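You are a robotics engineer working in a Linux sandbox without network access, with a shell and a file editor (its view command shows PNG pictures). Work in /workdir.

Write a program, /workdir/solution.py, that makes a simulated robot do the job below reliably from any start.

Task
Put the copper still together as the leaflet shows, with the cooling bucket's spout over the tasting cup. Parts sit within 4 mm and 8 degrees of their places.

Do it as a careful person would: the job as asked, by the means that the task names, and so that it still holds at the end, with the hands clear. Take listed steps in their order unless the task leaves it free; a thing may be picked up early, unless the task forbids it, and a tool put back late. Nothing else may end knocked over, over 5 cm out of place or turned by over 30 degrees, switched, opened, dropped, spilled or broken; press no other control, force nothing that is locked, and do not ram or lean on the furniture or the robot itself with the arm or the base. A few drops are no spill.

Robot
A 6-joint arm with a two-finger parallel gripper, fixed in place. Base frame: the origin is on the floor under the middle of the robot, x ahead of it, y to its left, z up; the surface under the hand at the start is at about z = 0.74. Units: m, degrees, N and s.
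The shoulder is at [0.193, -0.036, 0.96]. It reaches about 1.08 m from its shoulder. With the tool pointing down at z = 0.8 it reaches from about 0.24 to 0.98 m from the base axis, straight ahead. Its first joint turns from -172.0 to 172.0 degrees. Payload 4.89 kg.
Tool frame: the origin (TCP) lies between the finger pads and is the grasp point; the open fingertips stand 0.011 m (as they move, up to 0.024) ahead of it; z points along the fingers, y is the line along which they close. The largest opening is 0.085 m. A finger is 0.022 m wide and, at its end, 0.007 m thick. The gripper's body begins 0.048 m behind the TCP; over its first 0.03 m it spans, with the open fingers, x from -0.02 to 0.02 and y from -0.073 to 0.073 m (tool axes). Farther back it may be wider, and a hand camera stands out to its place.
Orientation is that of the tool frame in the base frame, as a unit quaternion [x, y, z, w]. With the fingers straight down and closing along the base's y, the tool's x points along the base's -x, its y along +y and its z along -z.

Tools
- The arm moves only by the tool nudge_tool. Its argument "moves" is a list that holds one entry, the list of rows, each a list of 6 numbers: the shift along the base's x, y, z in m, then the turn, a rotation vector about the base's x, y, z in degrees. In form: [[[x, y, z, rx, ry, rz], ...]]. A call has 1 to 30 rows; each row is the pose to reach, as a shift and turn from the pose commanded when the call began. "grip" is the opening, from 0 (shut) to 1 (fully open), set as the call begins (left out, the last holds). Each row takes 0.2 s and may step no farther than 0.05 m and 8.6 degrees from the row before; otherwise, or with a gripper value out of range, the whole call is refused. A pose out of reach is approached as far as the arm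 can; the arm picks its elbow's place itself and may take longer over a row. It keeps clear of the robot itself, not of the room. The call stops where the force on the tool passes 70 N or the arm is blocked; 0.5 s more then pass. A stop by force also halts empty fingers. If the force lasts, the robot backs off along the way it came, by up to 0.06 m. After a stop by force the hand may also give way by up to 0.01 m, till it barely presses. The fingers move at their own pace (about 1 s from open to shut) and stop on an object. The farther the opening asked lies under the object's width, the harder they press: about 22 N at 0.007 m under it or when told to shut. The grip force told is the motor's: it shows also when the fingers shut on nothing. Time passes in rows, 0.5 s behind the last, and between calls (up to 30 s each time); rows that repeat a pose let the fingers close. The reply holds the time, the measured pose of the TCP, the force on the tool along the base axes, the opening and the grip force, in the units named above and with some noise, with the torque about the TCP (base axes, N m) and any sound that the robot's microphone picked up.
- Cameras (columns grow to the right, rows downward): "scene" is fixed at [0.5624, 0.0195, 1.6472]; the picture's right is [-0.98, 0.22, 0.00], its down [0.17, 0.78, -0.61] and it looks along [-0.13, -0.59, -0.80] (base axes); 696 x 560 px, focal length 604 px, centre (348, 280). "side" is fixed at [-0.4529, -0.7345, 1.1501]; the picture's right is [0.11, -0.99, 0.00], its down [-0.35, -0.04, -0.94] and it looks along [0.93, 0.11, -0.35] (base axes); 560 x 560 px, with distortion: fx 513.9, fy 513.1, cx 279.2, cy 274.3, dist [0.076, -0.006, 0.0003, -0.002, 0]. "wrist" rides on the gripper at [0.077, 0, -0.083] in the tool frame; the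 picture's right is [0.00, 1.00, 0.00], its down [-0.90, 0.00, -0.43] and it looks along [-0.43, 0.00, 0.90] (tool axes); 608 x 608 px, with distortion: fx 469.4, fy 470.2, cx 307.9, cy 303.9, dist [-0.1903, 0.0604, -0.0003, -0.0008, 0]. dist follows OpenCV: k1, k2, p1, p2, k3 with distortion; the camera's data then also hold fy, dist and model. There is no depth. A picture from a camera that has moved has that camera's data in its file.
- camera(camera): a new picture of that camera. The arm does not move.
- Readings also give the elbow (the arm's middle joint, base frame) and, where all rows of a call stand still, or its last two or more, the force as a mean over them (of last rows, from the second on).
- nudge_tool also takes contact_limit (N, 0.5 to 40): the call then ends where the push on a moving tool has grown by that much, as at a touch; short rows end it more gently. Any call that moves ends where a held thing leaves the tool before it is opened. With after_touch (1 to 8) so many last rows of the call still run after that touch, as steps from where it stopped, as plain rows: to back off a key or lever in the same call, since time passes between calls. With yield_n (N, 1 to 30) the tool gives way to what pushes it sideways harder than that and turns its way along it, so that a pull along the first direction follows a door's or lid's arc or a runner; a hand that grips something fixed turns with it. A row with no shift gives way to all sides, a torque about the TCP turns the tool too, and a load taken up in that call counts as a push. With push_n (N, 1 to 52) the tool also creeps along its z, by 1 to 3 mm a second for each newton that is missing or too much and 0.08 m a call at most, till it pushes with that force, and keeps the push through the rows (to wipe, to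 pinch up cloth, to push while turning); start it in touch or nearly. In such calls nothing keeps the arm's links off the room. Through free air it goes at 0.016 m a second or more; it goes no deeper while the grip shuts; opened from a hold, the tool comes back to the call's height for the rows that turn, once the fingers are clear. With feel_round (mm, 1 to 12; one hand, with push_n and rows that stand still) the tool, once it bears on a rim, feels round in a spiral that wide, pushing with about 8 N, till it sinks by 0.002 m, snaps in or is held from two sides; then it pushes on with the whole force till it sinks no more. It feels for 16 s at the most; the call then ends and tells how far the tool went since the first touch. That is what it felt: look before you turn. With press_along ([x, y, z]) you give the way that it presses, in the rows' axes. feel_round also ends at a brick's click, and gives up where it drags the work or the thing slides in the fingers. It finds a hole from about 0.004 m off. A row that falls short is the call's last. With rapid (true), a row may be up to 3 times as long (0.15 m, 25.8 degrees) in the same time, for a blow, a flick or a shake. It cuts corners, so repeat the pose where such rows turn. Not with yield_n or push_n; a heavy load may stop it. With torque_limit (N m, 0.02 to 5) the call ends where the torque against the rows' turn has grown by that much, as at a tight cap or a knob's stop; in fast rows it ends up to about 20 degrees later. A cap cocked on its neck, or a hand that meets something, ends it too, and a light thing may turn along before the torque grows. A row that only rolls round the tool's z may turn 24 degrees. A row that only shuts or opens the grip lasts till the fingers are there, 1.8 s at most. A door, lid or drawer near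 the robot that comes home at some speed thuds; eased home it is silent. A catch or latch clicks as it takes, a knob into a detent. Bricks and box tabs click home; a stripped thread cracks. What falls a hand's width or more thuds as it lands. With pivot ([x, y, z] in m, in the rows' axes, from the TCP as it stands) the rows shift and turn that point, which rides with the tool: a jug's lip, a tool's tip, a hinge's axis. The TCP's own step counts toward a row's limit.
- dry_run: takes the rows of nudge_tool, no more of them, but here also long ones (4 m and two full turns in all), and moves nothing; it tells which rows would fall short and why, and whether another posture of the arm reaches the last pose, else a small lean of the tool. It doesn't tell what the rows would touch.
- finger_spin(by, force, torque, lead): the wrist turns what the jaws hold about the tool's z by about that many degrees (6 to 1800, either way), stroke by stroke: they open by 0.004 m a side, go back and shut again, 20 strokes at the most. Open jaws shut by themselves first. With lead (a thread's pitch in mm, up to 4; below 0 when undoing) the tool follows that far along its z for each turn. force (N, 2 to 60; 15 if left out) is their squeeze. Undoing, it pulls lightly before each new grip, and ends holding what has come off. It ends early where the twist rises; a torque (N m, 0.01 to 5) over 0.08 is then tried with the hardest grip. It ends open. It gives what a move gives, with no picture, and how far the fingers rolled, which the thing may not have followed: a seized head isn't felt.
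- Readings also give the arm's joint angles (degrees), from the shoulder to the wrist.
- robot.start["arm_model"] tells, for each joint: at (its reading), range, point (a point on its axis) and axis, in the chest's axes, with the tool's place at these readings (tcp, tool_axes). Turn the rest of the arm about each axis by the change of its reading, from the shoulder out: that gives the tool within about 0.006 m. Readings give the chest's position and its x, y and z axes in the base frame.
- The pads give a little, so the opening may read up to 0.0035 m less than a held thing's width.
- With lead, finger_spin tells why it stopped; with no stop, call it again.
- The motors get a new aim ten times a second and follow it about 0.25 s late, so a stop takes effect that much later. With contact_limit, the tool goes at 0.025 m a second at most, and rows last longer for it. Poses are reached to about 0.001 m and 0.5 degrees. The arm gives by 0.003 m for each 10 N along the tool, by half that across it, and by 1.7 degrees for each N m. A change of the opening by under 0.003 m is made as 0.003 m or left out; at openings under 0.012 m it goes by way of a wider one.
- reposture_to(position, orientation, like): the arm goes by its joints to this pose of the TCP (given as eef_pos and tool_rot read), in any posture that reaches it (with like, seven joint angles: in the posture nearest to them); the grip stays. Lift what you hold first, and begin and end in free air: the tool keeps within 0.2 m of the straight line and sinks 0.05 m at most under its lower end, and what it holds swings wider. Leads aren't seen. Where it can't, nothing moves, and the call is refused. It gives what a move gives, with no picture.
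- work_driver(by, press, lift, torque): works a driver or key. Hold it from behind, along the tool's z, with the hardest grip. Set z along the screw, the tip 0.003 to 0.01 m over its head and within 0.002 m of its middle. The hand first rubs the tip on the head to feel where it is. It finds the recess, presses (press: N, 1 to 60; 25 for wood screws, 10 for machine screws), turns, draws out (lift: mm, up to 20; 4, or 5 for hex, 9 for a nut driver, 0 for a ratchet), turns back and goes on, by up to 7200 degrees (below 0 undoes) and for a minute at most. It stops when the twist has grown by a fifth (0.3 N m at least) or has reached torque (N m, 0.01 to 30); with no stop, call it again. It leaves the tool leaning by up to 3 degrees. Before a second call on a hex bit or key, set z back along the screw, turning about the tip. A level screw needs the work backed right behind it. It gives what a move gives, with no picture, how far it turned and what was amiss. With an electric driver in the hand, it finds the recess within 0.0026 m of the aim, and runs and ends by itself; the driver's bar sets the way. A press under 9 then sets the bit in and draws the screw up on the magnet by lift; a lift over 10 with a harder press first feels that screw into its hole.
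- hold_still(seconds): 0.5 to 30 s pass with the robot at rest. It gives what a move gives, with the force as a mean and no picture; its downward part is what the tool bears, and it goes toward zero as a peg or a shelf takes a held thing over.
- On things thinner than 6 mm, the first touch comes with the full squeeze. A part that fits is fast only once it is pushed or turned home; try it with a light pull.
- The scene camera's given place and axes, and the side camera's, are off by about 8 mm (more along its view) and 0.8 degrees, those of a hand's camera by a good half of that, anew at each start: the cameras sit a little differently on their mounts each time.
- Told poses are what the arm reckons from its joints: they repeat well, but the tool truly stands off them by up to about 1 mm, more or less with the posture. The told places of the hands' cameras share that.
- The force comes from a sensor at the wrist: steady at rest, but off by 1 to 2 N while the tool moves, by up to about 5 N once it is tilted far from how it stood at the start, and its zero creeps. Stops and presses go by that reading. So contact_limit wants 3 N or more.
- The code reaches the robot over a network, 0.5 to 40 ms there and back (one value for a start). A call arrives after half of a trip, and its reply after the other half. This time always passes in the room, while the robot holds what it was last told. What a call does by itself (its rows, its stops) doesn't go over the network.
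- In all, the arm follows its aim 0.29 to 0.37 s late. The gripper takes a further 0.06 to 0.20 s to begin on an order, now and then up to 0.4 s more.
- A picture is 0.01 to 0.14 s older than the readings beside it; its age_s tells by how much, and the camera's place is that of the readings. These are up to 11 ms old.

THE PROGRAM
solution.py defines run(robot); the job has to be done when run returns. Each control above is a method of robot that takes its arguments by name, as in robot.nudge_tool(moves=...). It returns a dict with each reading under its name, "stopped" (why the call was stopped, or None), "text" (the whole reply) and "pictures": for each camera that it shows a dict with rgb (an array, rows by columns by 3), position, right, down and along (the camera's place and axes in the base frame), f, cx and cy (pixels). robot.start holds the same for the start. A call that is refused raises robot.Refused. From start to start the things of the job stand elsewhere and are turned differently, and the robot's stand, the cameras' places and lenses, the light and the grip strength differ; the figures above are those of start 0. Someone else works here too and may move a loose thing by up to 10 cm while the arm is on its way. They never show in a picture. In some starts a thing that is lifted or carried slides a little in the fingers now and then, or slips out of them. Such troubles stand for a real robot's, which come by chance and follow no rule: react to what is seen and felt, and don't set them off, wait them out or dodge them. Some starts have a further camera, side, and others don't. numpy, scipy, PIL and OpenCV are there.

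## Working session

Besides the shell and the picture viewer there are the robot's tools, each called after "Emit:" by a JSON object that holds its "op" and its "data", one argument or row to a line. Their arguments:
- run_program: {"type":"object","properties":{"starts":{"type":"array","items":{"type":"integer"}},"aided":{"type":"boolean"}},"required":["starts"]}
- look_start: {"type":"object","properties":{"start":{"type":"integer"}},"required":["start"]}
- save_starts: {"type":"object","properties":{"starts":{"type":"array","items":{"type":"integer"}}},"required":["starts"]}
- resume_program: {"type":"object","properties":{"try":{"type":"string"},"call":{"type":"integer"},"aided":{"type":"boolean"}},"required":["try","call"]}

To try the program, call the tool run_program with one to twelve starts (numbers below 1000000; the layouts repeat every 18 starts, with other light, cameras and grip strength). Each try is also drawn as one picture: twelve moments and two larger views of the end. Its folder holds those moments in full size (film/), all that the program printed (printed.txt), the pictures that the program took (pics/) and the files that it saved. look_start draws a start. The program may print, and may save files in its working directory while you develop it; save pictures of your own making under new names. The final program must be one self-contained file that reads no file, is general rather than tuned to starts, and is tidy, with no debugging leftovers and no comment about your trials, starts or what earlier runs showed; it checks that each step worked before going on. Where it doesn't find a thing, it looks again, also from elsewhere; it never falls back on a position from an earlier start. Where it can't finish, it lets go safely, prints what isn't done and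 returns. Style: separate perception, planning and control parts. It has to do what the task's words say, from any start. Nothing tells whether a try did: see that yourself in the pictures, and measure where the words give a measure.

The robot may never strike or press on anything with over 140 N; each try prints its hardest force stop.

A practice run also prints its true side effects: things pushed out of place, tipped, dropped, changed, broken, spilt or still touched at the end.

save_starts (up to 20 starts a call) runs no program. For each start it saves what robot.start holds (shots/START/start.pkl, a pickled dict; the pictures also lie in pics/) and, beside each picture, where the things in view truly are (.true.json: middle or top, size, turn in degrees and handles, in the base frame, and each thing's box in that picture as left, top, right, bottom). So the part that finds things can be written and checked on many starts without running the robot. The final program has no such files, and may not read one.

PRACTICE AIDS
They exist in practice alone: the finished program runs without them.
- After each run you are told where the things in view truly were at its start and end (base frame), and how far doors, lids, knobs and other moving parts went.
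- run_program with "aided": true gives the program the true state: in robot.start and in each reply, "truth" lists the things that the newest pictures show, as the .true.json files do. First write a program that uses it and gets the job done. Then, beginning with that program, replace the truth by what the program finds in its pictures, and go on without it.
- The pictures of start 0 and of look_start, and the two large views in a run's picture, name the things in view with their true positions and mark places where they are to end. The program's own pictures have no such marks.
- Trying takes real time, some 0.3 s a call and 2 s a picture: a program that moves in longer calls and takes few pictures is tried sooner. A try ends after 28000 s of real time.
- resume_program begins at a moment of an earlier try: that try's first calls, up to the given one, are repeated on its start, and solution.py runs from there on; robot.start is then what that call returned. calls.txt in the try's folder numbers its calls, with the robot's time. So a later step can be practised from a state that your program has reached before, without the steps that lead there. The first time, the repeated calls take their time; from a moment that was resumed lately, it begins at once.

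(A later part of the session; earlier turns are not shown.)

View /workdir/dev/sheet0.png

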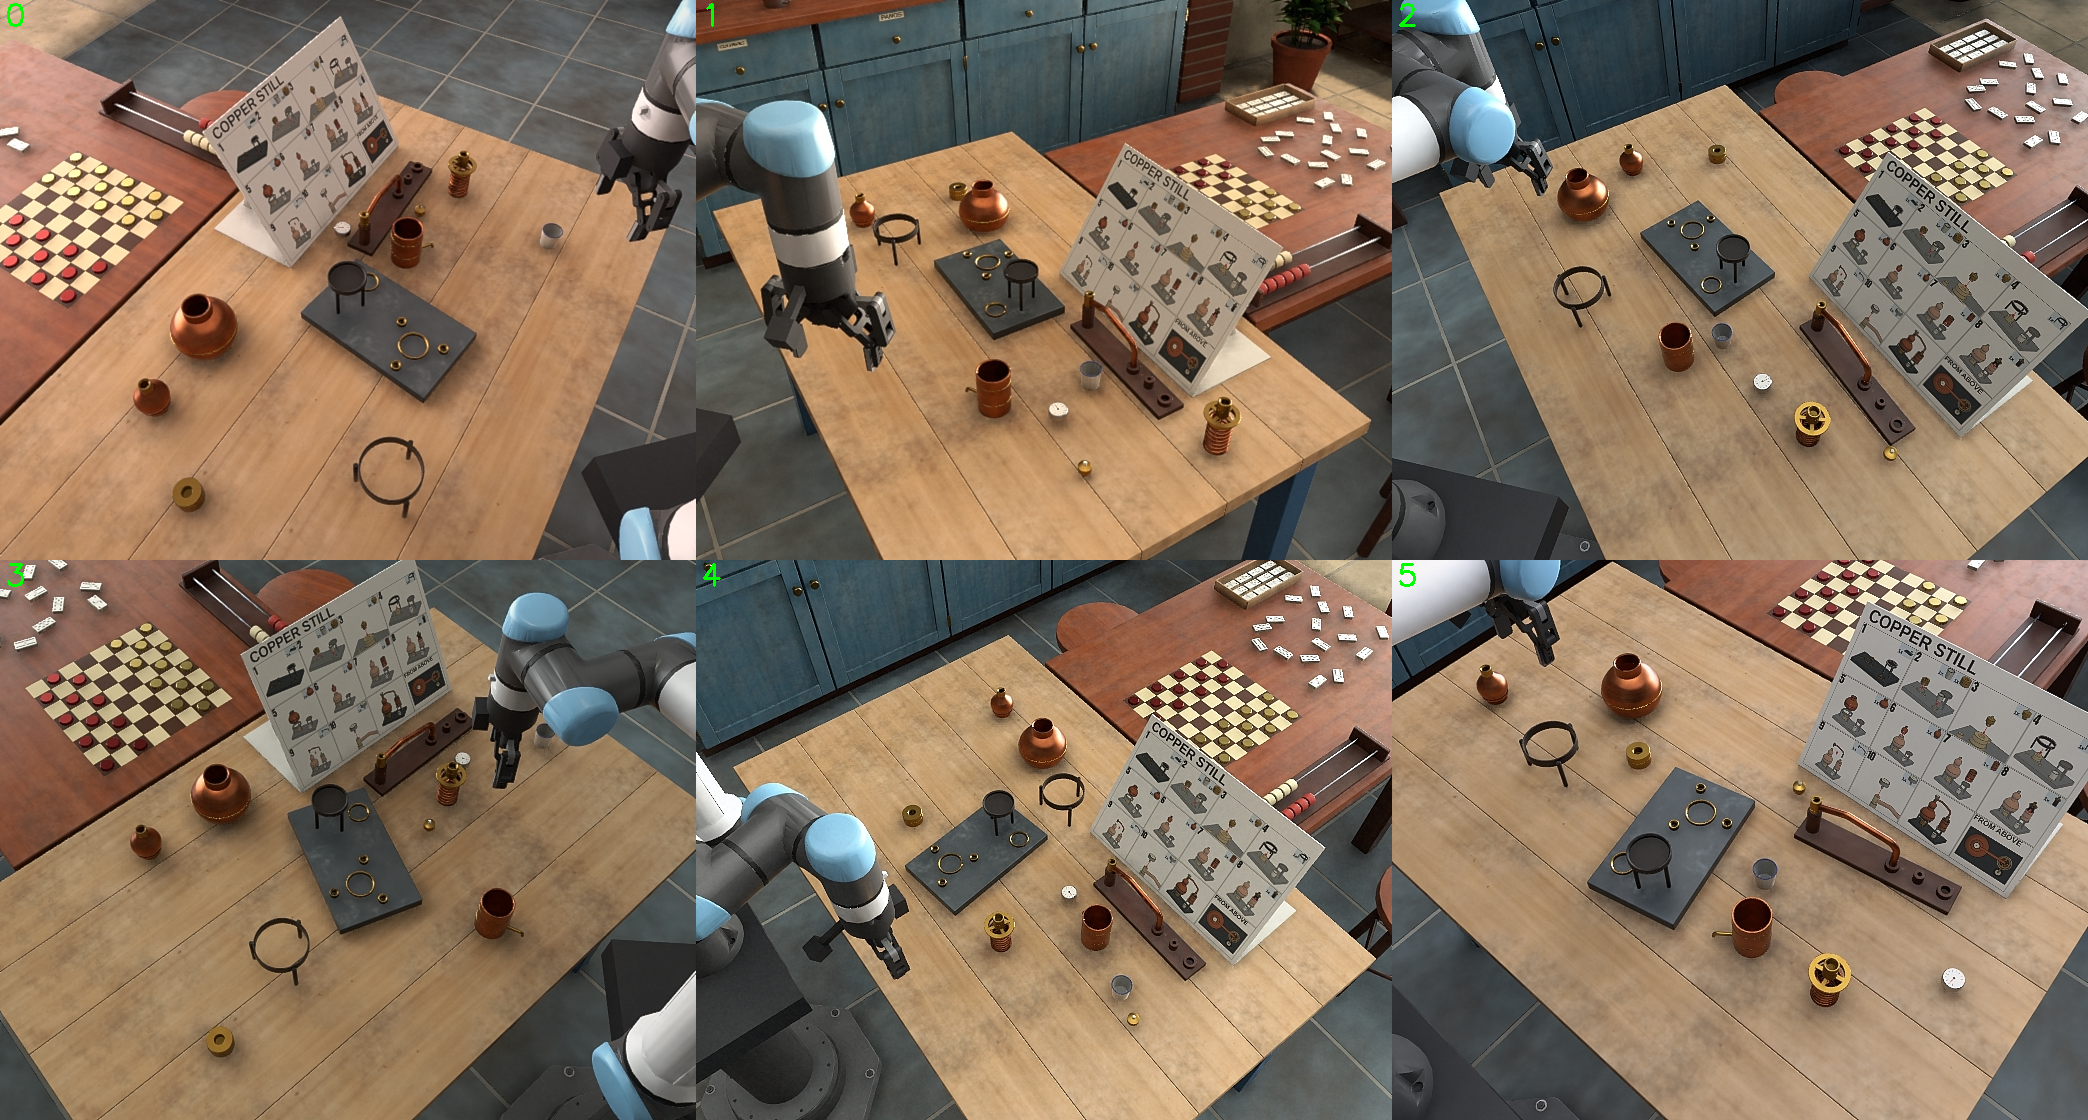

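View /workdir/dev/sheet1.png

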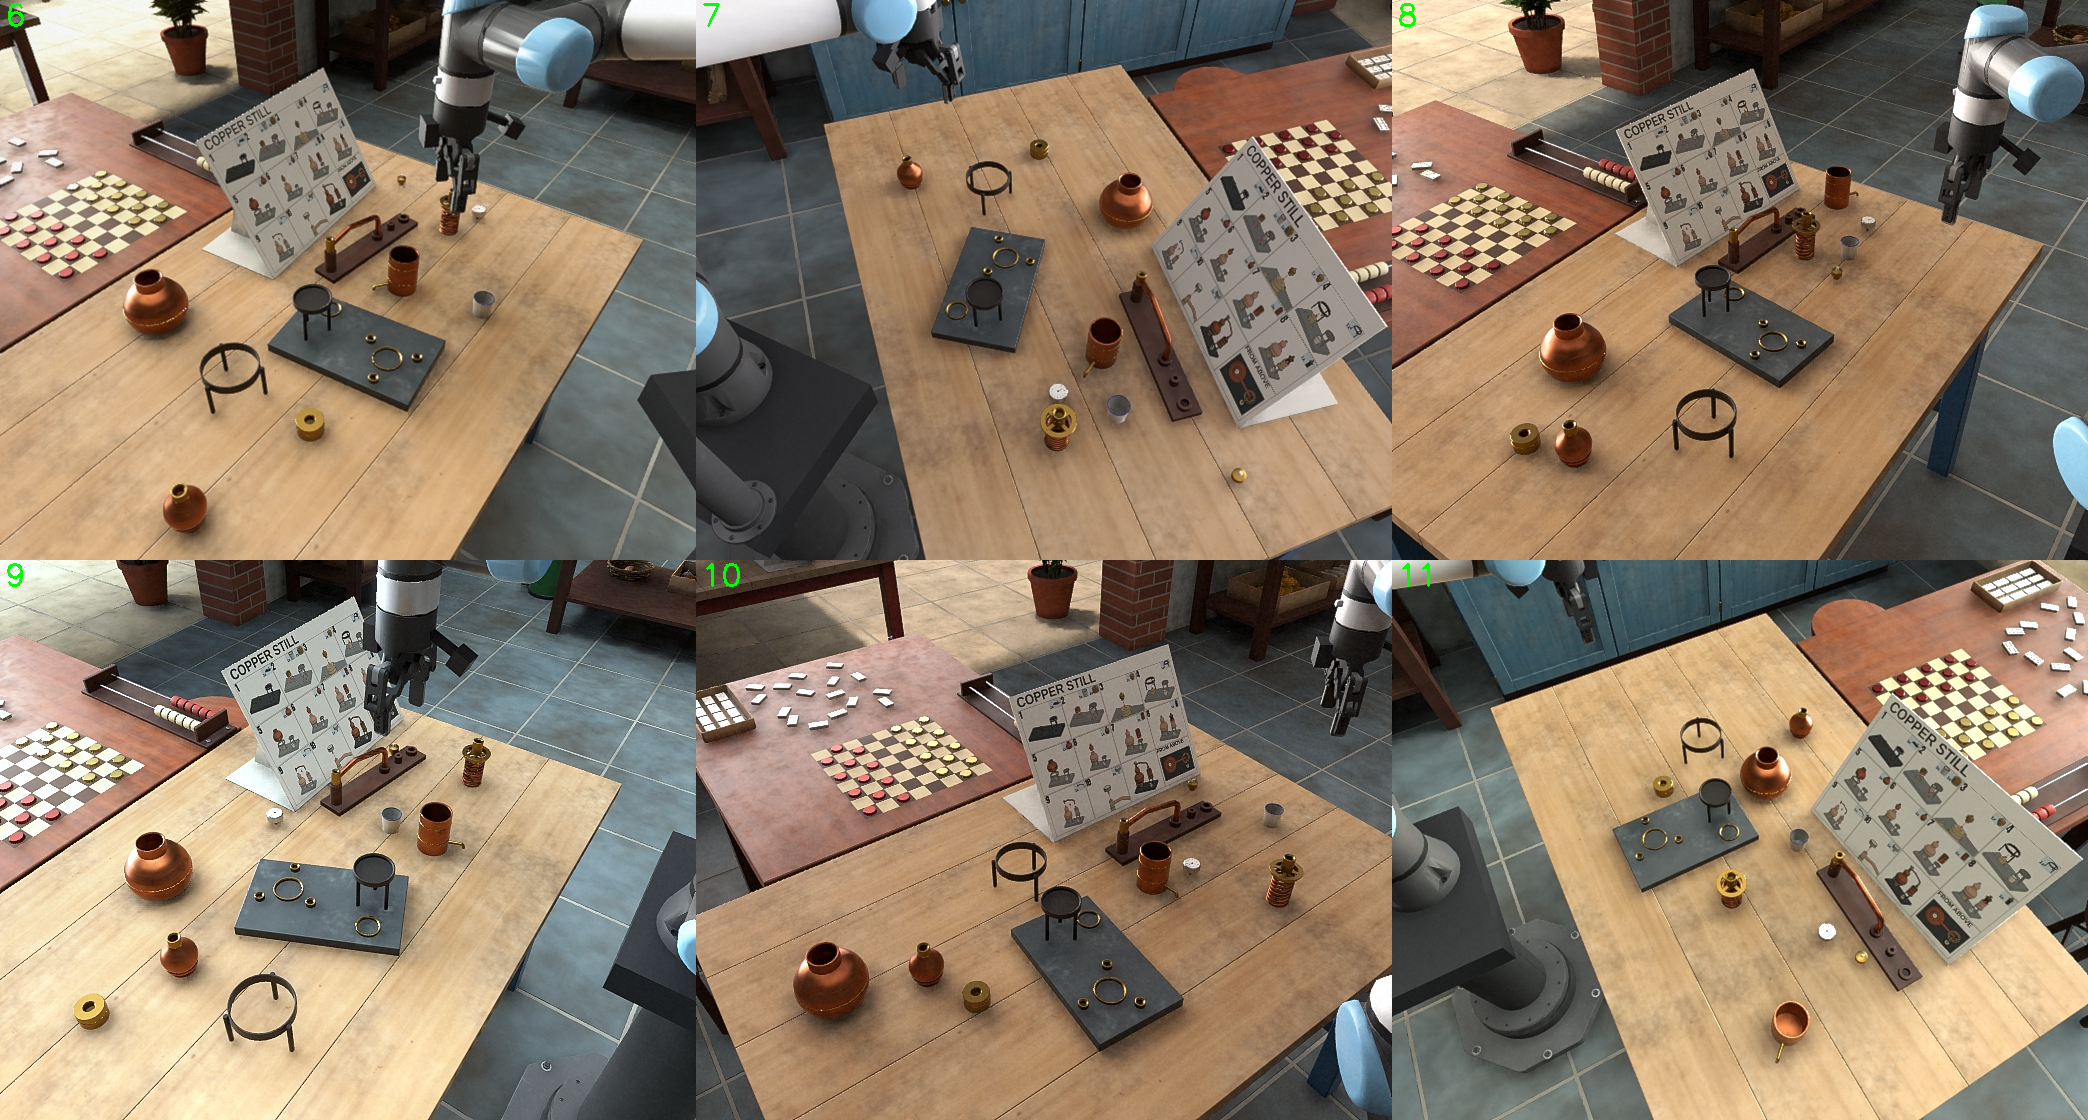

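View /workdir/dev/sheet2.png

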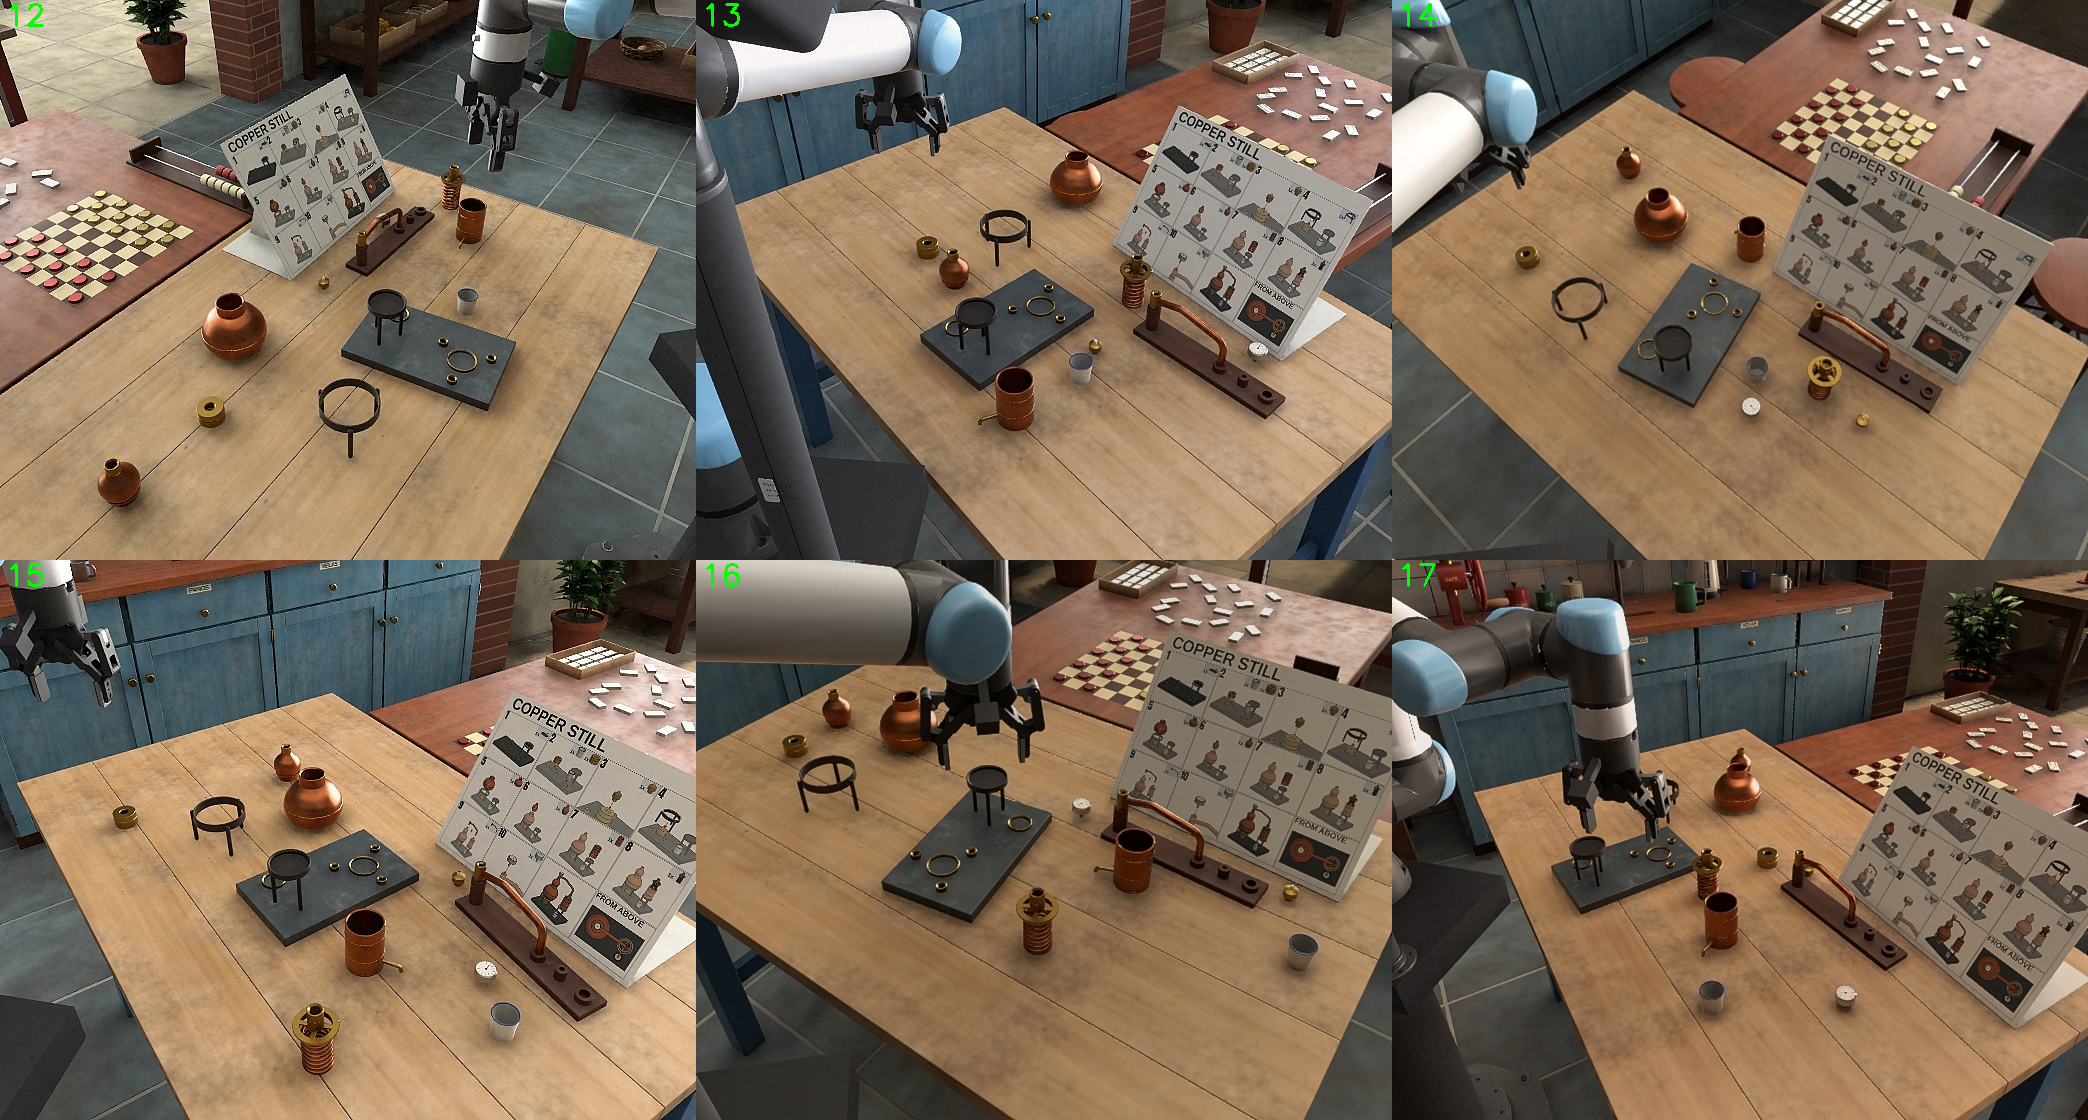

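```bash
cd /workdir; cat > dev/util.py <<'E'
import numpy as np,cv2,json,pickle
def cam_of(p):
    R=np.array([p['right'],p['down'],p['along']],float)
    u,_,vt=np.linalg.svd(R);R=u@vt
    K=np.array([[p['f'],0,p['cx']],[0,p.get('fy',p['f']),p['cy']],[0,0,1.]])
    return np.array(p['position'],float),R,K,np.array(p.get('dist',[0]*5),float)
def proj(p,X):
    c,R,K,d=cam_of(p)
    return cv2.projectPoints((np.atleast_2d(X)-c)@R.T,np.zeros(3),np.zeros(3),K,d)[0][:,0]
def ray(p,uv):
    c,R,K,d=cam_of(p)
    n=cv2.undistortPoints(np.array(uv,float).reshape(-1,1,2),K,d)[:,0]
    return c,np.c_[n,np.ones(len(n))]@R
def onz(p,uv,z):
    c,r=ray(p,uv);return c+r*((z-c[2])/r[:,2])[:,None]
def tri(obs):
    A=np.zeros((3,3));b=np.zeros(3)
    for p,uv in obs:
        c,r=ray(p,uv);r=r[0]/np.linalg.norm(r[0]);M=np.eye(3)-np.outer(r,r);A+=M;b+=M@c
    return np.linalg.solve(A,b)
E
python -c "
import sys;sys.path.insert(0,'dev')
from util import *
s=pickle.load(open('shots/0/start.pkl','rb'))['pictures']
print(onz(s['scene'],[(290,267),(398,160),(215,230)],0.74))
print(tri([(s['scene'],(203,126)),(s['side'],(378,162))]))
s=pickle.load(open('shots/5/start.pkl','rb'))['pictures']
print(onz(s['scene'],[(406,208),(612,337)],0.74))
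"

```

```text
[[ 0.5156427  -0.70822964  0.74      ]
 [ 0.23326943 -0.9566031   0.74      ]
 [ 0.64790437 -0.83476307  0.74      ]]
[ 0.62204353 -0.81584767  1.00175667]
[[ 0.87163557 -0.07160042  0.74      ]
 [ 0.86978611 -0.4788192   0.74      ]]
```

```bash
cd /workdir; cat > dev/explore_head.py <<'E'
import numpy as np,cv2,pickle,time
from scipy.spatial.transform import Rotation as Rot
CAM_P=np.array([0.077,0,-0.083])
CAM_R=np.array([[0,1,0],[-0.9029,0,-0.4298],[-0.4298,0,0.9029]])
def down(yaw,tilt=0):
    return Rot.from_euler('z',yaw,degrees=True)*Rot.from_euler('y',-tilt,degrees=True)*Rot.from_quat([0,1,0,0])
class Arm:
    def __init__(s,robot):
        s.r=robot;s.last=robot.start;s.p=np.array(robot.start['eef_pos']);s.R=Rot.from_quat(robot.start['tool_rot']);s.shots=[]
    def go(s,p,R=None,step=0.04,**kw):
        R=s.R if R is None else R
        d=np.array(p)-s.p;rv=(R*s.R.inv()).as_rotvec(degrees=True)
        n=int(max(1,np.ceil(np.linalg.norm(d)/step),np.ceil(np.linalg.norm(rv)/8)))
        rows=[list(np.r_[d,rv]*(i+1)/n) for i in range(n)]
        s.last=s.r.nudge_tool(moves=[rows],**kw)
        if s.last['stopped']:
            print('STOP',s.last['stopped'],s.last['text']);s.p=np.array(s.last['eef_pos']);s.R=Rot.from_quat(s.last['tool_rot'])
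        else: s.p=np.array(p,float);s.R=R
        return s.last
    def shot(s,name,cam='wrist'):
        r=s.r.camera(camera=cam)
        s.shots.append((name,r));print(name,r.get('eef_pos'),s.p.round(4),r.get('joint angles'))
        return r
    def look(s,t,yaw,tilt,dist):
        R=down(yaw,tilt);along=R.apply(CAM_R[2]);c=np.array(t)-along*dist
        return s.go(c-R.apply(CAM_P),R)
E
cat dev/explore_head.py > solution.py; cat >> solution.py <<'E'
def run(robot):
    a=Arm(robot)
    t0=time.time()
    r=a.go(a.p+[0,0,0.08]);print(r['text']);print({k:(v if k not in('pictures','text','truth') else type(v)) for k,v in r.items()}, r.get('pictures',{}).keys(),time.time()-t0)
    L=np.array([0.87,-0.07,0.74]);Rr=np.array([0.87,-0.47,0.74]);up=np.array([0.12,0,0.265])
    a.look((L+Rr)/2+up*0.5,0,30,0.40);r=a.shot('all');print(r['text'],r.keys(),time.time()-t0)
    for j,v in enumerate([0.70,0.40,0.2]):
        for i,u in enumerate([0.125,0.375,0.625,0.875][::(1 if j%2==0 else -1)]):
            a.look(L+(Rr-L)*u+up*v,0,20,0.21);a.shot(f'p{j}{i}')
    a.go([0.6,0,1.1],down(0))
    print(time.time()-t0)
    pickle.dump(a.shots,open('shots.pkl','wb'))
E
```

```text
(no output)
```

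Emit:
{"op": "run_program", "data": {
  "starts": [5],
  "aided": true
}}

```text
start 5: the program ran to its end; ended at 27 s after 28 calls; force stops 0; side effects: none; picture: runs/003_start5/film.png
truly, at the start (base frame, m): still base middle [0.607, -0.003, 0.79], turned -168.0 degrees; spirit burner middle [0.701, 0.174, 0.754], turned -99.0 degrees; wick holder middle [0.828, -0.091, 0.754], turned -13.0 degrees; tasting cup middle [0.649, -0.159, 0.76], turned 100.0 degrees; iron trivet middle [0.6, 0.277, 0.775], turned -85.0 degrees; copper boiler middle [0.8, 0.288, 0.79], turned -107.0 degrees; copper dome middle [0.636, 0.5, 0.778], turned 16.0 degrees; cooling bucket middle [0.546, -0.197, 0.782], turned -146.0 degrees; copper coil middle [0.557, -0.345, 0.792], turned -171.0 degrees; swan neck pipe middle [0.785, -0.23, 0.792], turned -82.0 degrees; thermometer middle [0.684, -0.477, 0.755], turned -22.0 degrees
truly, at the end (base frame, m): still base middle [0.607, -0.003, 0.79], turned -168.0 degrees; spirit burner middle [0.701, 0.174, 0.754], turned -99.0 degrees; wick holder middle [0.828, -0.091, 0.754], turned -13.0 degrees; tasting cup middle [0.649, -0.159, 0.76], turned 100.0 degrees; iron trivet middle [0.6, 0.277, 0.775], turned -85.0 degrees; copper boiler middle [0.8, 0.288, 0.79], turned -107.0 degrees; copper dome middle [0.636, 0.5, 0.778], turned 16.0 degrees; cooling bucket middle [0.546, -0.197, 0.782], turned -146.0 degrees; copper coil middle [0.557, -0.345, 0.792], turned -171.0 degrees; swan neck pipe middle [0.785, -0.23, 0.792], turned -82.0 degrees; thermometer middle [0.684, -0.477, 0.755], turned -22.0 degrees
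time: 1.3
eef_pos: [0.5916, 0.2429, 1.1221]
tool_rot: [0.0, 1.0, 0.001, 0.001]
contact_force: [0.3, 0.2, -0.2]
moment: [-0.02, 0.05, 0.0]
finger_gap: 0.0851
finger_force: 0.1
joint angles: [11.3, 10.4, 0.0, 81.7, 92.2, 89.9, 11.3]
elbow: [0.1341, 0.022, 1.378]
joints allow a turn about the tool's z of: [160.0, -180.0]
chest position: [0.0002, -0.0001, 0.9602]
chest axes: [[1.0, 0.0, 0.0], [0.0, 1.0, 0.0], [0.0, 0.0, 1.0]]
{'stopped': None, 'text': <class 'str'>, 'time': 1.3, 'eef_pos': [0.5916, 0.2429, 1.1221], 'tool_rot': [0.0, 1.0, 0.001, 0.001], 'contact_force': [0.3, 0.2, -0.2], 'moment': [-0.02, 0.05, 0.0], 'finger_gap': 0.0851, 'finger_force': 0.1, 'joint angles': [11.3, 10.4, 0.0, 81.7, 92.2, 89.9, 11.3], 'elbow': [0.1341, 0.022, 1.378], "joints allow a turn about the tool's z of": [160.0, -180.0], 'chest position': [0.0002, -0.0001, 0.9602], 'chest axes': [[1.0, 0.0, 0.0], [0.0, 1.0, 0.0], [0.0, 0.0, 1.0]], 'truth': <class 'list'>, 'pictures': <class 'dict'>} dict_keys([]) 0.813849687576294
all None [ 0.7087 -0.27    1.0659] None
taken dict_keys(['stopped', 'text', 'taken', 'truth', 'pictures']) 4.446125268936157
p00 None [ 0.9051 -0.12    1.0211] None
p01 None [ 0.9051 -0.22    1.0211] None
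p02 None [ 0.9051 -0.32    1.0211] None
p03 None [ 0.9051 -0.42    1.0211] None
p10 None [ 0.8691 -0.42    0.9416] None
p11 None [ 0.8691 -0.32    0.9416] None
p12 None [ 0.8691 -0.22    0.9416] None
p13 None [ 0.8691 -0.12    0.9416] None
p20 None [ 0.8451 -0.12    0.8886] None
p21 None [ 0.8451 -0.22    0.8886] None
p22 None [ 0.8451 -0.32    0.8886] None
p23 None [ 0.8451 -0.42    0.8886] None
25.50346851348877
```

```bash
cd /workdir; ls runs/003_start5 runs/003_start5/pics; cat runs/003_start5/calls.txt | head; python -c "
import pickle,cv2,numpy as np
S=pickle.load(open('runs/003_start5/shots.pkl','rb'))
print({k:v for k,v in S[0][1]['pictures']['wrist'].items() if k!='rgb'},S[0][1]['taken'])
I={n:r['pictures']['wrist']['rgb'][::-1,::-1,::-1] for n,r in S}
cv2.imwrite('dev/l_all.png',cv2.resize(I['all'],None,fx=2,fy=2,interpolation=cv2.INTER_CUBIC))
cv2.imwrite('dev/l.png',np.vstack([np.hstack([I[f'p{j}{i}'] for i in ([0,1,2,3] if j%2==0 else [3,2,1,0])]) for j in range(3)]))
"
```

```text
runs/003_start5:
calls.txt
film
film.png
pics
printed.txt
shots.pkl
solution.py

runs/003_start5/pics:
000_scene.json
000_scene.png
000_side.json
000_side.png
000_wrist.json
000_wrist.png
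004_wrist.json
004_wrist.png
006_wrist.json
006_wrist.png
008_wrist.json
008_wrist.png
010_wrist.json
010_wrist.png
013_wrist.json
013_wrist.png
015_wrist.json
015_wrist.png
017_wrist.json
017_wrist.png
019_wrist.json
019_wrist.png
022_wrist.json
022_wrist.png
024_wrist.json
024_wrist.png
026_wrist.json
026_wrist.png
028_wrist.json
028_wrist.png
031_wrist.json
031_wrist.png
1 1.3 s nudge_tool
2 5.8 s nudge_tool
3 5.8 s camera
4 7.9 s nudge_tool
5 7.9 s camera
6 9.4 s nudge_tool
7 9.4 s camera
8 10.7 s nudge_tool
9 10.8 s camera
10 12.1 s nudge_tool
{'position': array([ 0.6007, -0.2696,  1.0993]), 'right': array([ 7.0e-04,  1.0e+00, -4.3e-03]), 'down': array([0.5651, 0.0031, 0.825 ]), 'along': array([ 0.8251, -0.003 , -0.5651]), 'f': 469.4, 'cx': 307.9, 'cy': 303.9, 'fy': 470.2, 'dist': array([-0.1903,  0.0604, -0.0003, -0.0008,  0.    ]), 'model': 'radial', 'age_s': 0.038} 
```

View /workdir/dev/l.png

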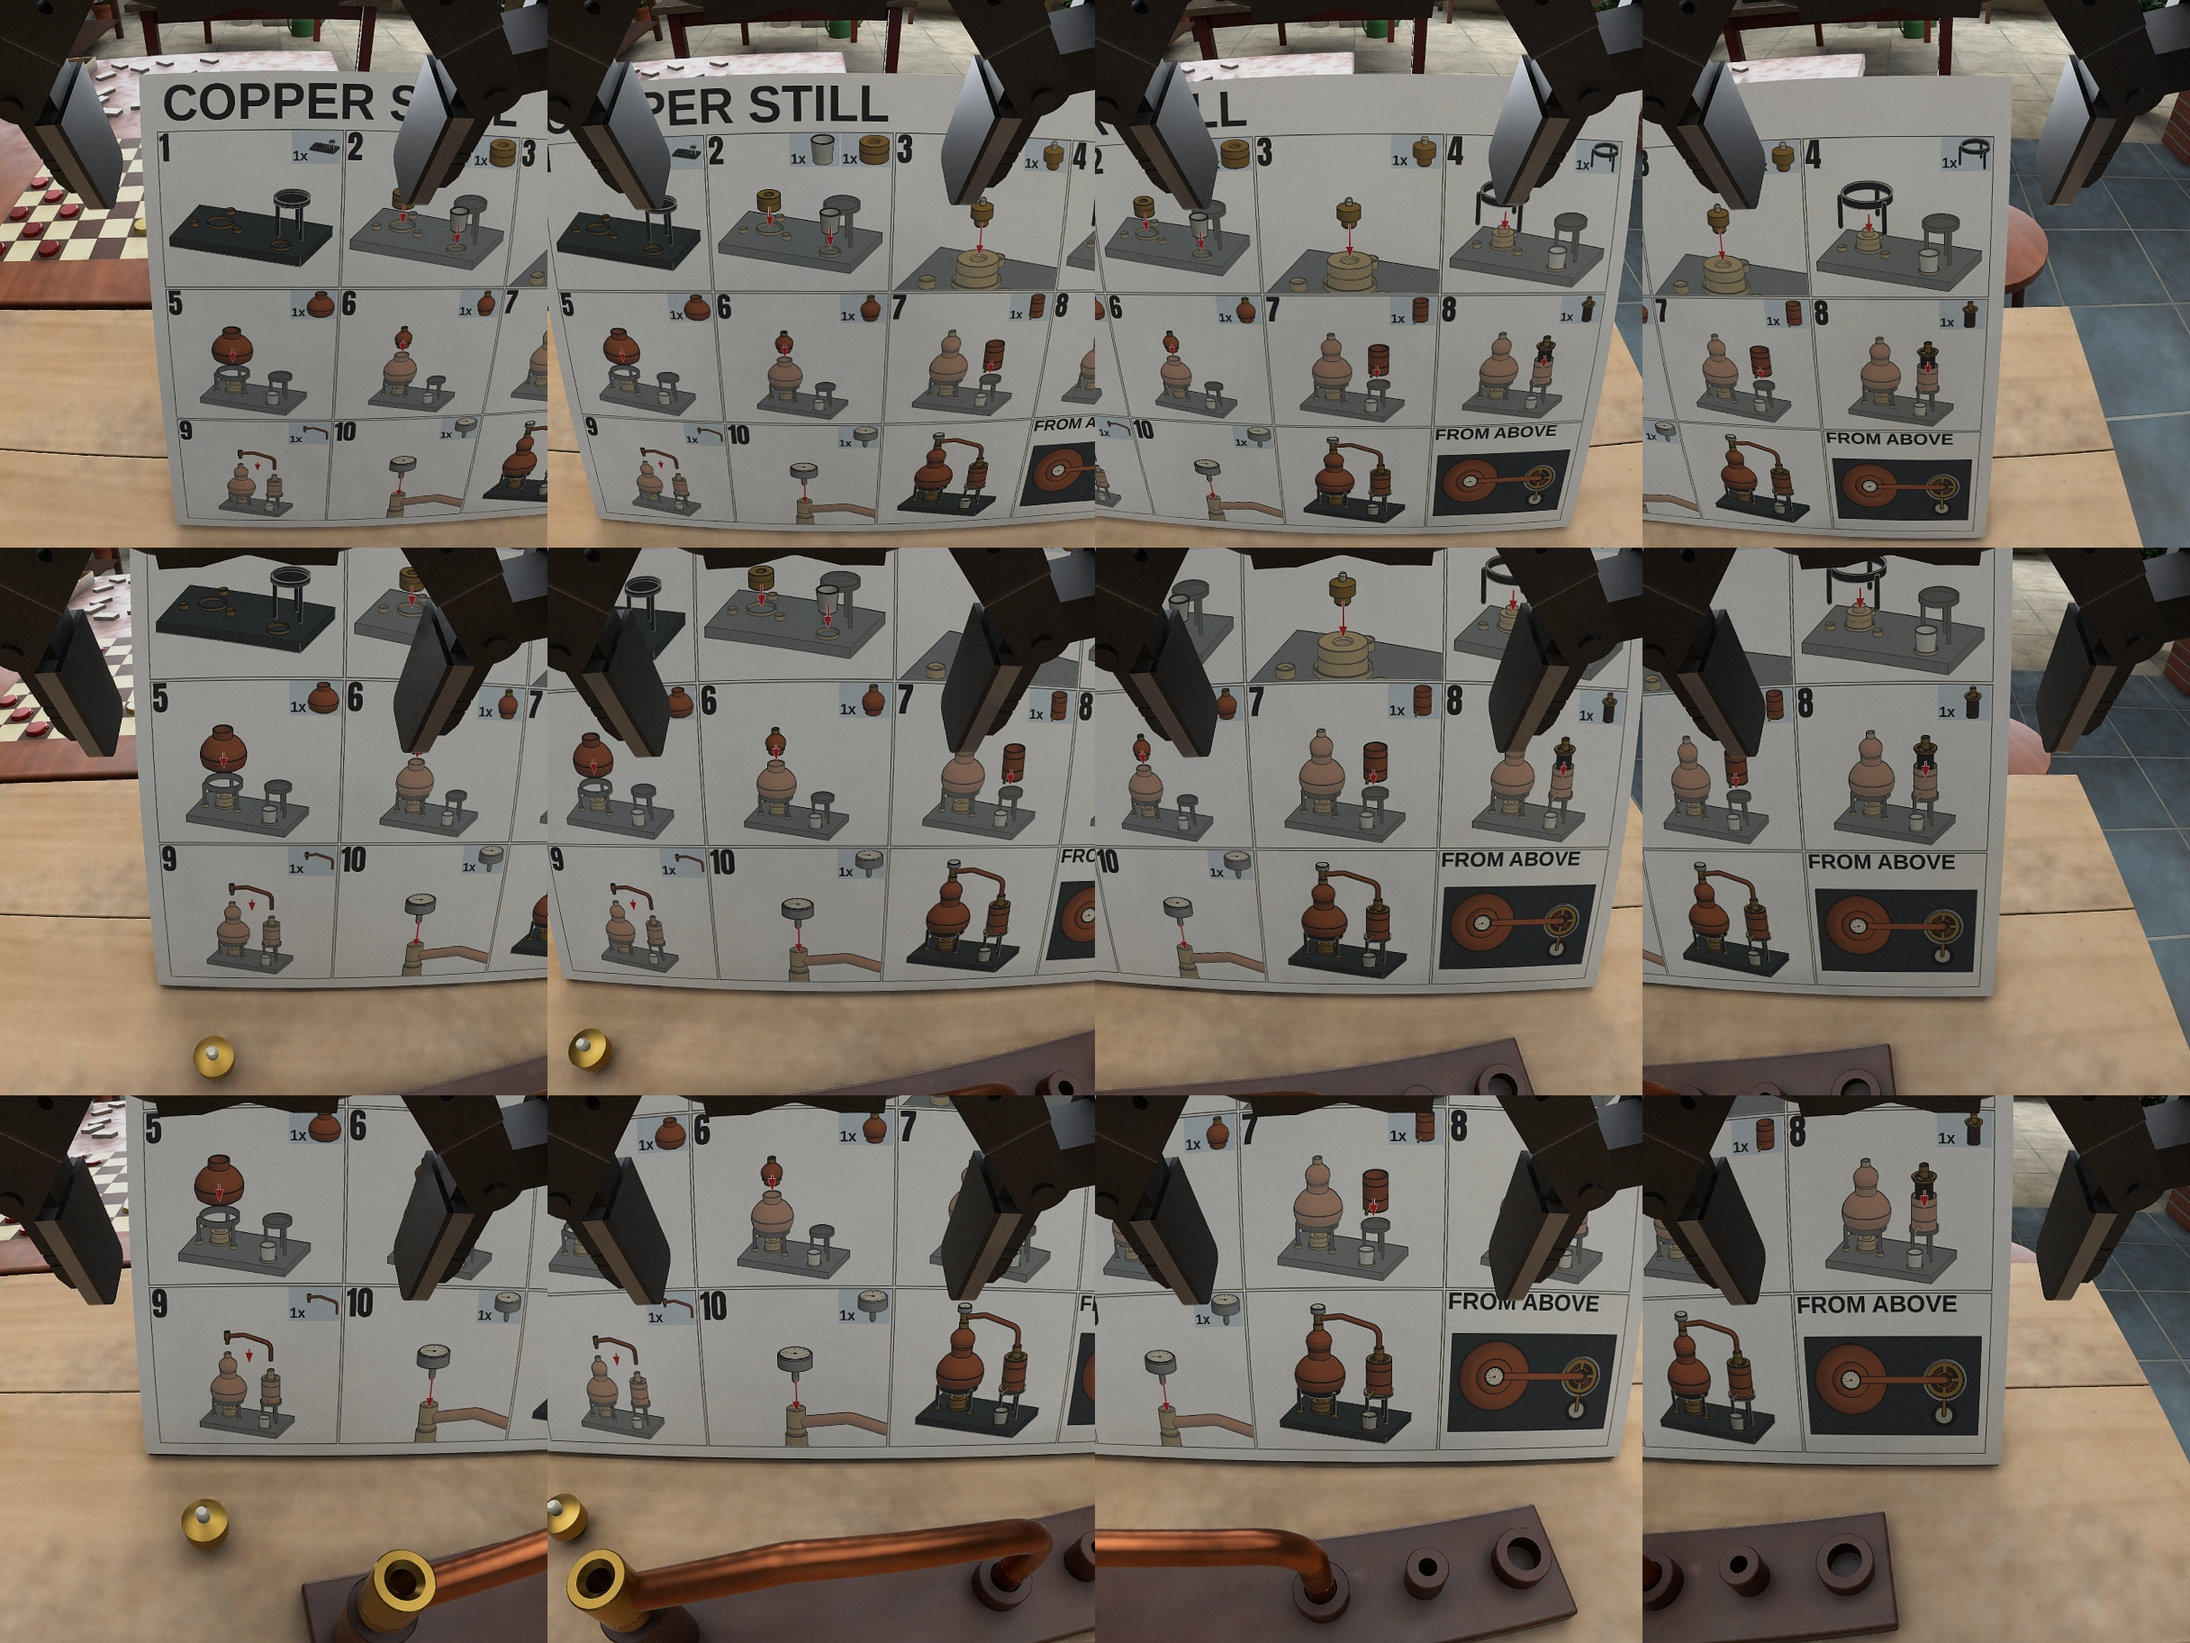

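```bash
cd /workdir
cat dev/explore_head.py > solution.py; cat >> solution.py <<'E'
def run(robot):
    a=Arm(robot)
    T={t['name']:t for t in robot.start['truth']}
    a.go(a.p+[0,0,0.05])
    for n in ['copper dome','iron trivet','copper boiler','spirit burner','still base','wick holder','swan neck pipe','tasting cup','cooling bucket','copper coil','thermometer']:
        c=np.array(T[n]['centre']);big=n in('still base',)
        top=T[n]['foot_top_z'][1]
        views=[(0,-25,0.17+(top-c[2])),(0,0,0.2+(top-c[2])/2),(-50,20,0.19),(50,20,0.19),(0,38,0.22)]
        if n=='copper boiler': views=[(y,t,d+0.04) for y,t,d in views]
        if big: views=[(0,-25,0.3),(0,0,0.3),(-50,20,0.3),(50,20,0.3),(0,38,0.3),(90,0,0.3),(-90,0,0.3)]
        if n in('wick holder',): views=[(0,-25,0.19),(0,0,0.2),(-50,20,0.2),(50,30,0.25),(-70,35,0.22)]
        if n in('swan neck pipe',): views=[(0,-25,0.24),(0,0,0.24),(-50,20,0.24),(50,20,0.24),(8,38,0.24)]
        for k,(y,t,d) in enumerate(views):
            R=down(y,t);cam=c-R.apply(CAM_R[2])*d
            if cam[2]<0.875: d*=(0.875-c[2])/(cam[2]-c[2])
            a.look(c,y,t,d);a.shot(f'{n}_{k}')
        if big:
            for j,off in enumerate([(0.07,0.015,-0.03),(-0.08,-0.02,0.0)]):
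                for k,(y,t,d) in enumerate([(0,-25,0.19),(60,15,0.19),(-60,15,0.19)]):
                    a.look(c+off,y,t,d);a.shot(f'{n}_{7+3*j+k}')
        a.go(a.p+[0,0,0.06],down(0))
    a.go([0.55,0,1.0],down(0))
    for g in [1,0.7,0.45,0.25,0]:
        a.go(a.p,grip=g);a.go(a.p);print(a.last['finger_gap']);a.shot(f'grip{g}')
    a.go(a.p,grip=1)
    for y in (0,45,90,135):
        a.go(a.p,down(y));a.shot(f'side{y}','side');a.shot(f'scene{y}','scene')
    pickle.dump(a.shots,open('shots.pkl','wb'))
E
```

```text
(no output)
```

Emit:
{"op": "run_program", "data": {
  "starts": [5],
  "aided": true
}}

```text
start 5: the program ran to its end; ended at 198 s after 167 calls; force stops 0; side effects: none; picture: runs/004_start5/film.png
truly, at the start (base frame, m): still base middle [0.607, -0.003, 0.79], turned -168.0 degrees; spirit burner middle [0.701, 0.174, 0.754], turned -99.0 degrees; wick holder middle [0.828, -0.091, 0.754], turned -13.0 degrees; tasting cup middle [0.649, -0.159, 0.76], turned 100.0 degrees; iron trivet middle [0.6, 0.277, 0.775], turned -85.0 degrees; copper boiler middle [0.8, 0.288, 0.79], turned -107.0 degrees; copper dome middle [0.636, 0.5, 0.778], turned 16.0 degrees; cooling bucket middle [0.546, -0.197, 0.782], turned -146.0 degrees; copper coil middle [0.557, -0.345, 0.792], turned -171.0 degrees; swan neck pipe middle [0.785, -0.23, 0.792], turned -82.0 degrees; thermometer middle [0.684, -0.477, 0.755], turned -22.0 degrees
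truly, at the end (base frame, m): still base middle [0.607, -0.003, 0.79], turned -168.0 degrees; spirit burner middle [0.701, 0.174, 0.754], turned -99.0 degrees; wick holder middle [0.828, -0.091, 0.754], turned -13.0 degrees; tasting cup middle [0.649, -0.159, 0.76], turned 100.0 degrees; iron trivet middle [0.68, 0.308, 0.775], turned -86.0 degrees; copper boiler middle [0.8, 0.288, 0.79], turned -107.0 degrees; copper dome middle [0.636, 0.5, 0.778], turned 16.0 degrees; cooling bucket middle [0.546, -0.197, 0.782], turned -146.0 degrees; copper coil middle [0.557, -0.345, 0.792], turned -171.0 degrees; swan neck pipe middle [0.785, -0.23, 0.792], turned -82.0 degrees; thermometer middle [0.684, -0.477, 0.755], turned -22.0 degrees; pipe stand middle [0.791, -0.275, 0.769], turned -82.0 degrees
truly, parts that move: third cream game bead slides from 0 (shut) to 228 (open) mm: 0 at the start, 0 to 0 on the way, 0 at the end
e
still base_3 None [ 0.5343 -0.0896  0.9488] None
still base_4 None [ 0.4504 -0.003   0.9061] None
still base_5 None [ 0.607  -0.0549  0.9779] None
still base_6 None [0.607  0.0489 0.9779] None
still base_7 None [0.7102 0.012  0.8422] None
still base_8 None [ 0.6633 -0.0117  0.8443] None
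still base_9 None [0.6633 0.0357 0.8443] None
still base_10 None [ 0.5602 -0.023   0.8722] None
still base_11 None [ 0.5133 -0.0467  0.8743] None
still base_12 None [5.133e-01 7.000e-04 8.743e-01] None
wick holder_0 None [ 0.8612 -0.091   0.8362] None
wick holder_1 None [ 0.819  -0.091   0.8516] None
wick holder_2 None [ 0.8011 -0.059   0.8426] None
wick holder_3 None [ 0.7652 -0.1659  0.8624] None
wick holder_4 None [0.7928 0.0056 0.8512] None
swan neck pipe_0 None [ 0.8178 -0.23    0.9242] None
swan neck pipe_1 None [ 0.7588 -0.23    0.9257] None
swan neck pipe_2 None [ 0.7398 -0.1761  0.9087] None
swan neck pipe_3 None [ 0.7398 -0.2839  0.9087] None
swan neck pipe_4 None [ 0.6831 -0.2443  0.8813] None
tasting cup_0 None [ 0.6822 -0.159   0.8422] None
tasting cup_1 None [ 0.6357 -0.159   0.8666] None
tasting cup_2 None [ 0.6267 -0.1324  0.8416] None
tasting cup_3 None [ 0.6267 -0.1856  0.8416] None
tasting cup_4 None [ 0.5306 -0.159   0.857 ] None
cooling bucket_0 None [ 0.579  -0.197   0.8872] None
cooling bucket_1 None [ 0.5278 -0.197   0.899 ] None
cooling bucket_2 None [ 0.5237 -0.1704  0.8636] None
cooling bucket_3 None [ 0.5237 -0.2236  0.8636] None
cooling bucket_4 None [ 0.461  -0.197   0.8623] None
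copper coil_0 None [ 0.5899 -0.345   0.9072] None
copper coil_1 None [ 0.5367 -0.345   0.9135] None
copper coil_2 None [ 0.5347 -0.3184  0.8736] None
copper coil_3 None [ 0.5347 -0.3716  0.8736] None
copper coil_4 None [ 0.472  -0.345   0.8723] None
thermometer_0 None [ 0.7172 -0.477   0.8322] None
thermometer_1 None [ 0.6718 -0.477   0.8594] None
thermometer_2 None [ 0.6617 -0.4504  0.8366] None
thermometer_3 None [ 0.6617 -0.5036  0.8366] None
thermometer_4 None [ 0.5556 -0.477   0.857 ] None
0.0851
grip1 None [0.55 0.   1.  ] None
0.0592
grip0.7 None [0.55 0.   1.  ] None
0.0384
grip0.45 None [0.55 0.   1.  ] None
0.0211
grip0.25 None [0.55 0.   1.  ] None
0.0
grip0 None [0.55 0.   1.  ] None
side0 None [0.55 0.   1.  ] None
scene0 None [0.55 0.   1.  ] None
side45 None [0.55 0.   1.  ] None
scene45 None [0.55 0.   1.  ] None
side90 None [0.55 0.   1.  ] None
scene90 None [0.55 0.   1.  ] None
side135 None [0.55 0.   1.  ] None
scene135 None [0.55 0.   1.  ] None
```

```bash
cd /workdir; cat > dev/sh2.py <<'E'
import pickle,cv2,numpy as np,sys
S=pickle.load(open('runs/004_start5/shots.pkl','rb'))
I={n:list(r['pictures'].values())[0] for n,r in S}
pickle.dump(I,open('dev/close5.pkl','wb'))
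def crop(n,s=400): 
    im=I[n]['rgb'][::-1,::-1,::-1];o=(608-s)//2
    return im[o:o+s,o:o+s]
for f,names in [('a',['copper dome','copper boiler','cooling bucket','copper coil']),('b',['spirit burner','wick holder','tasting cup','thermometer'])]:
    s=400 if f=='a' else 200
    cv2.imwrite(f'dev/c_{f}.png',np.vstack([np.hstack([cv2.resize(crop(f'{n}_{k}',s),(400,400),interpolation=cv2.INTER_CUBIC) for k in range(5)]) for n in names]))
for n,r in S:
    if 'trivet' in n: print(n,[ (t['centre'],t['yaw']) for t in r['truth'] if t['name']=='iron trivet'])
E
python dev/sh2.py
```

```text
iron trivet_0 [([0.6, 0.277, 0.775], -85.0)]
iron trivet_1 [([0.6, 0.277, 0.775], -85.0)]
iron trivet_2 [([0.68, 0.308, 0.775], -86.0)]
iron trivet_3 [([0.68, 0.308, 0.775], -86.0)]
iron trivet_4 [([0.68, 0.308, 0.775], -86.0)]
```

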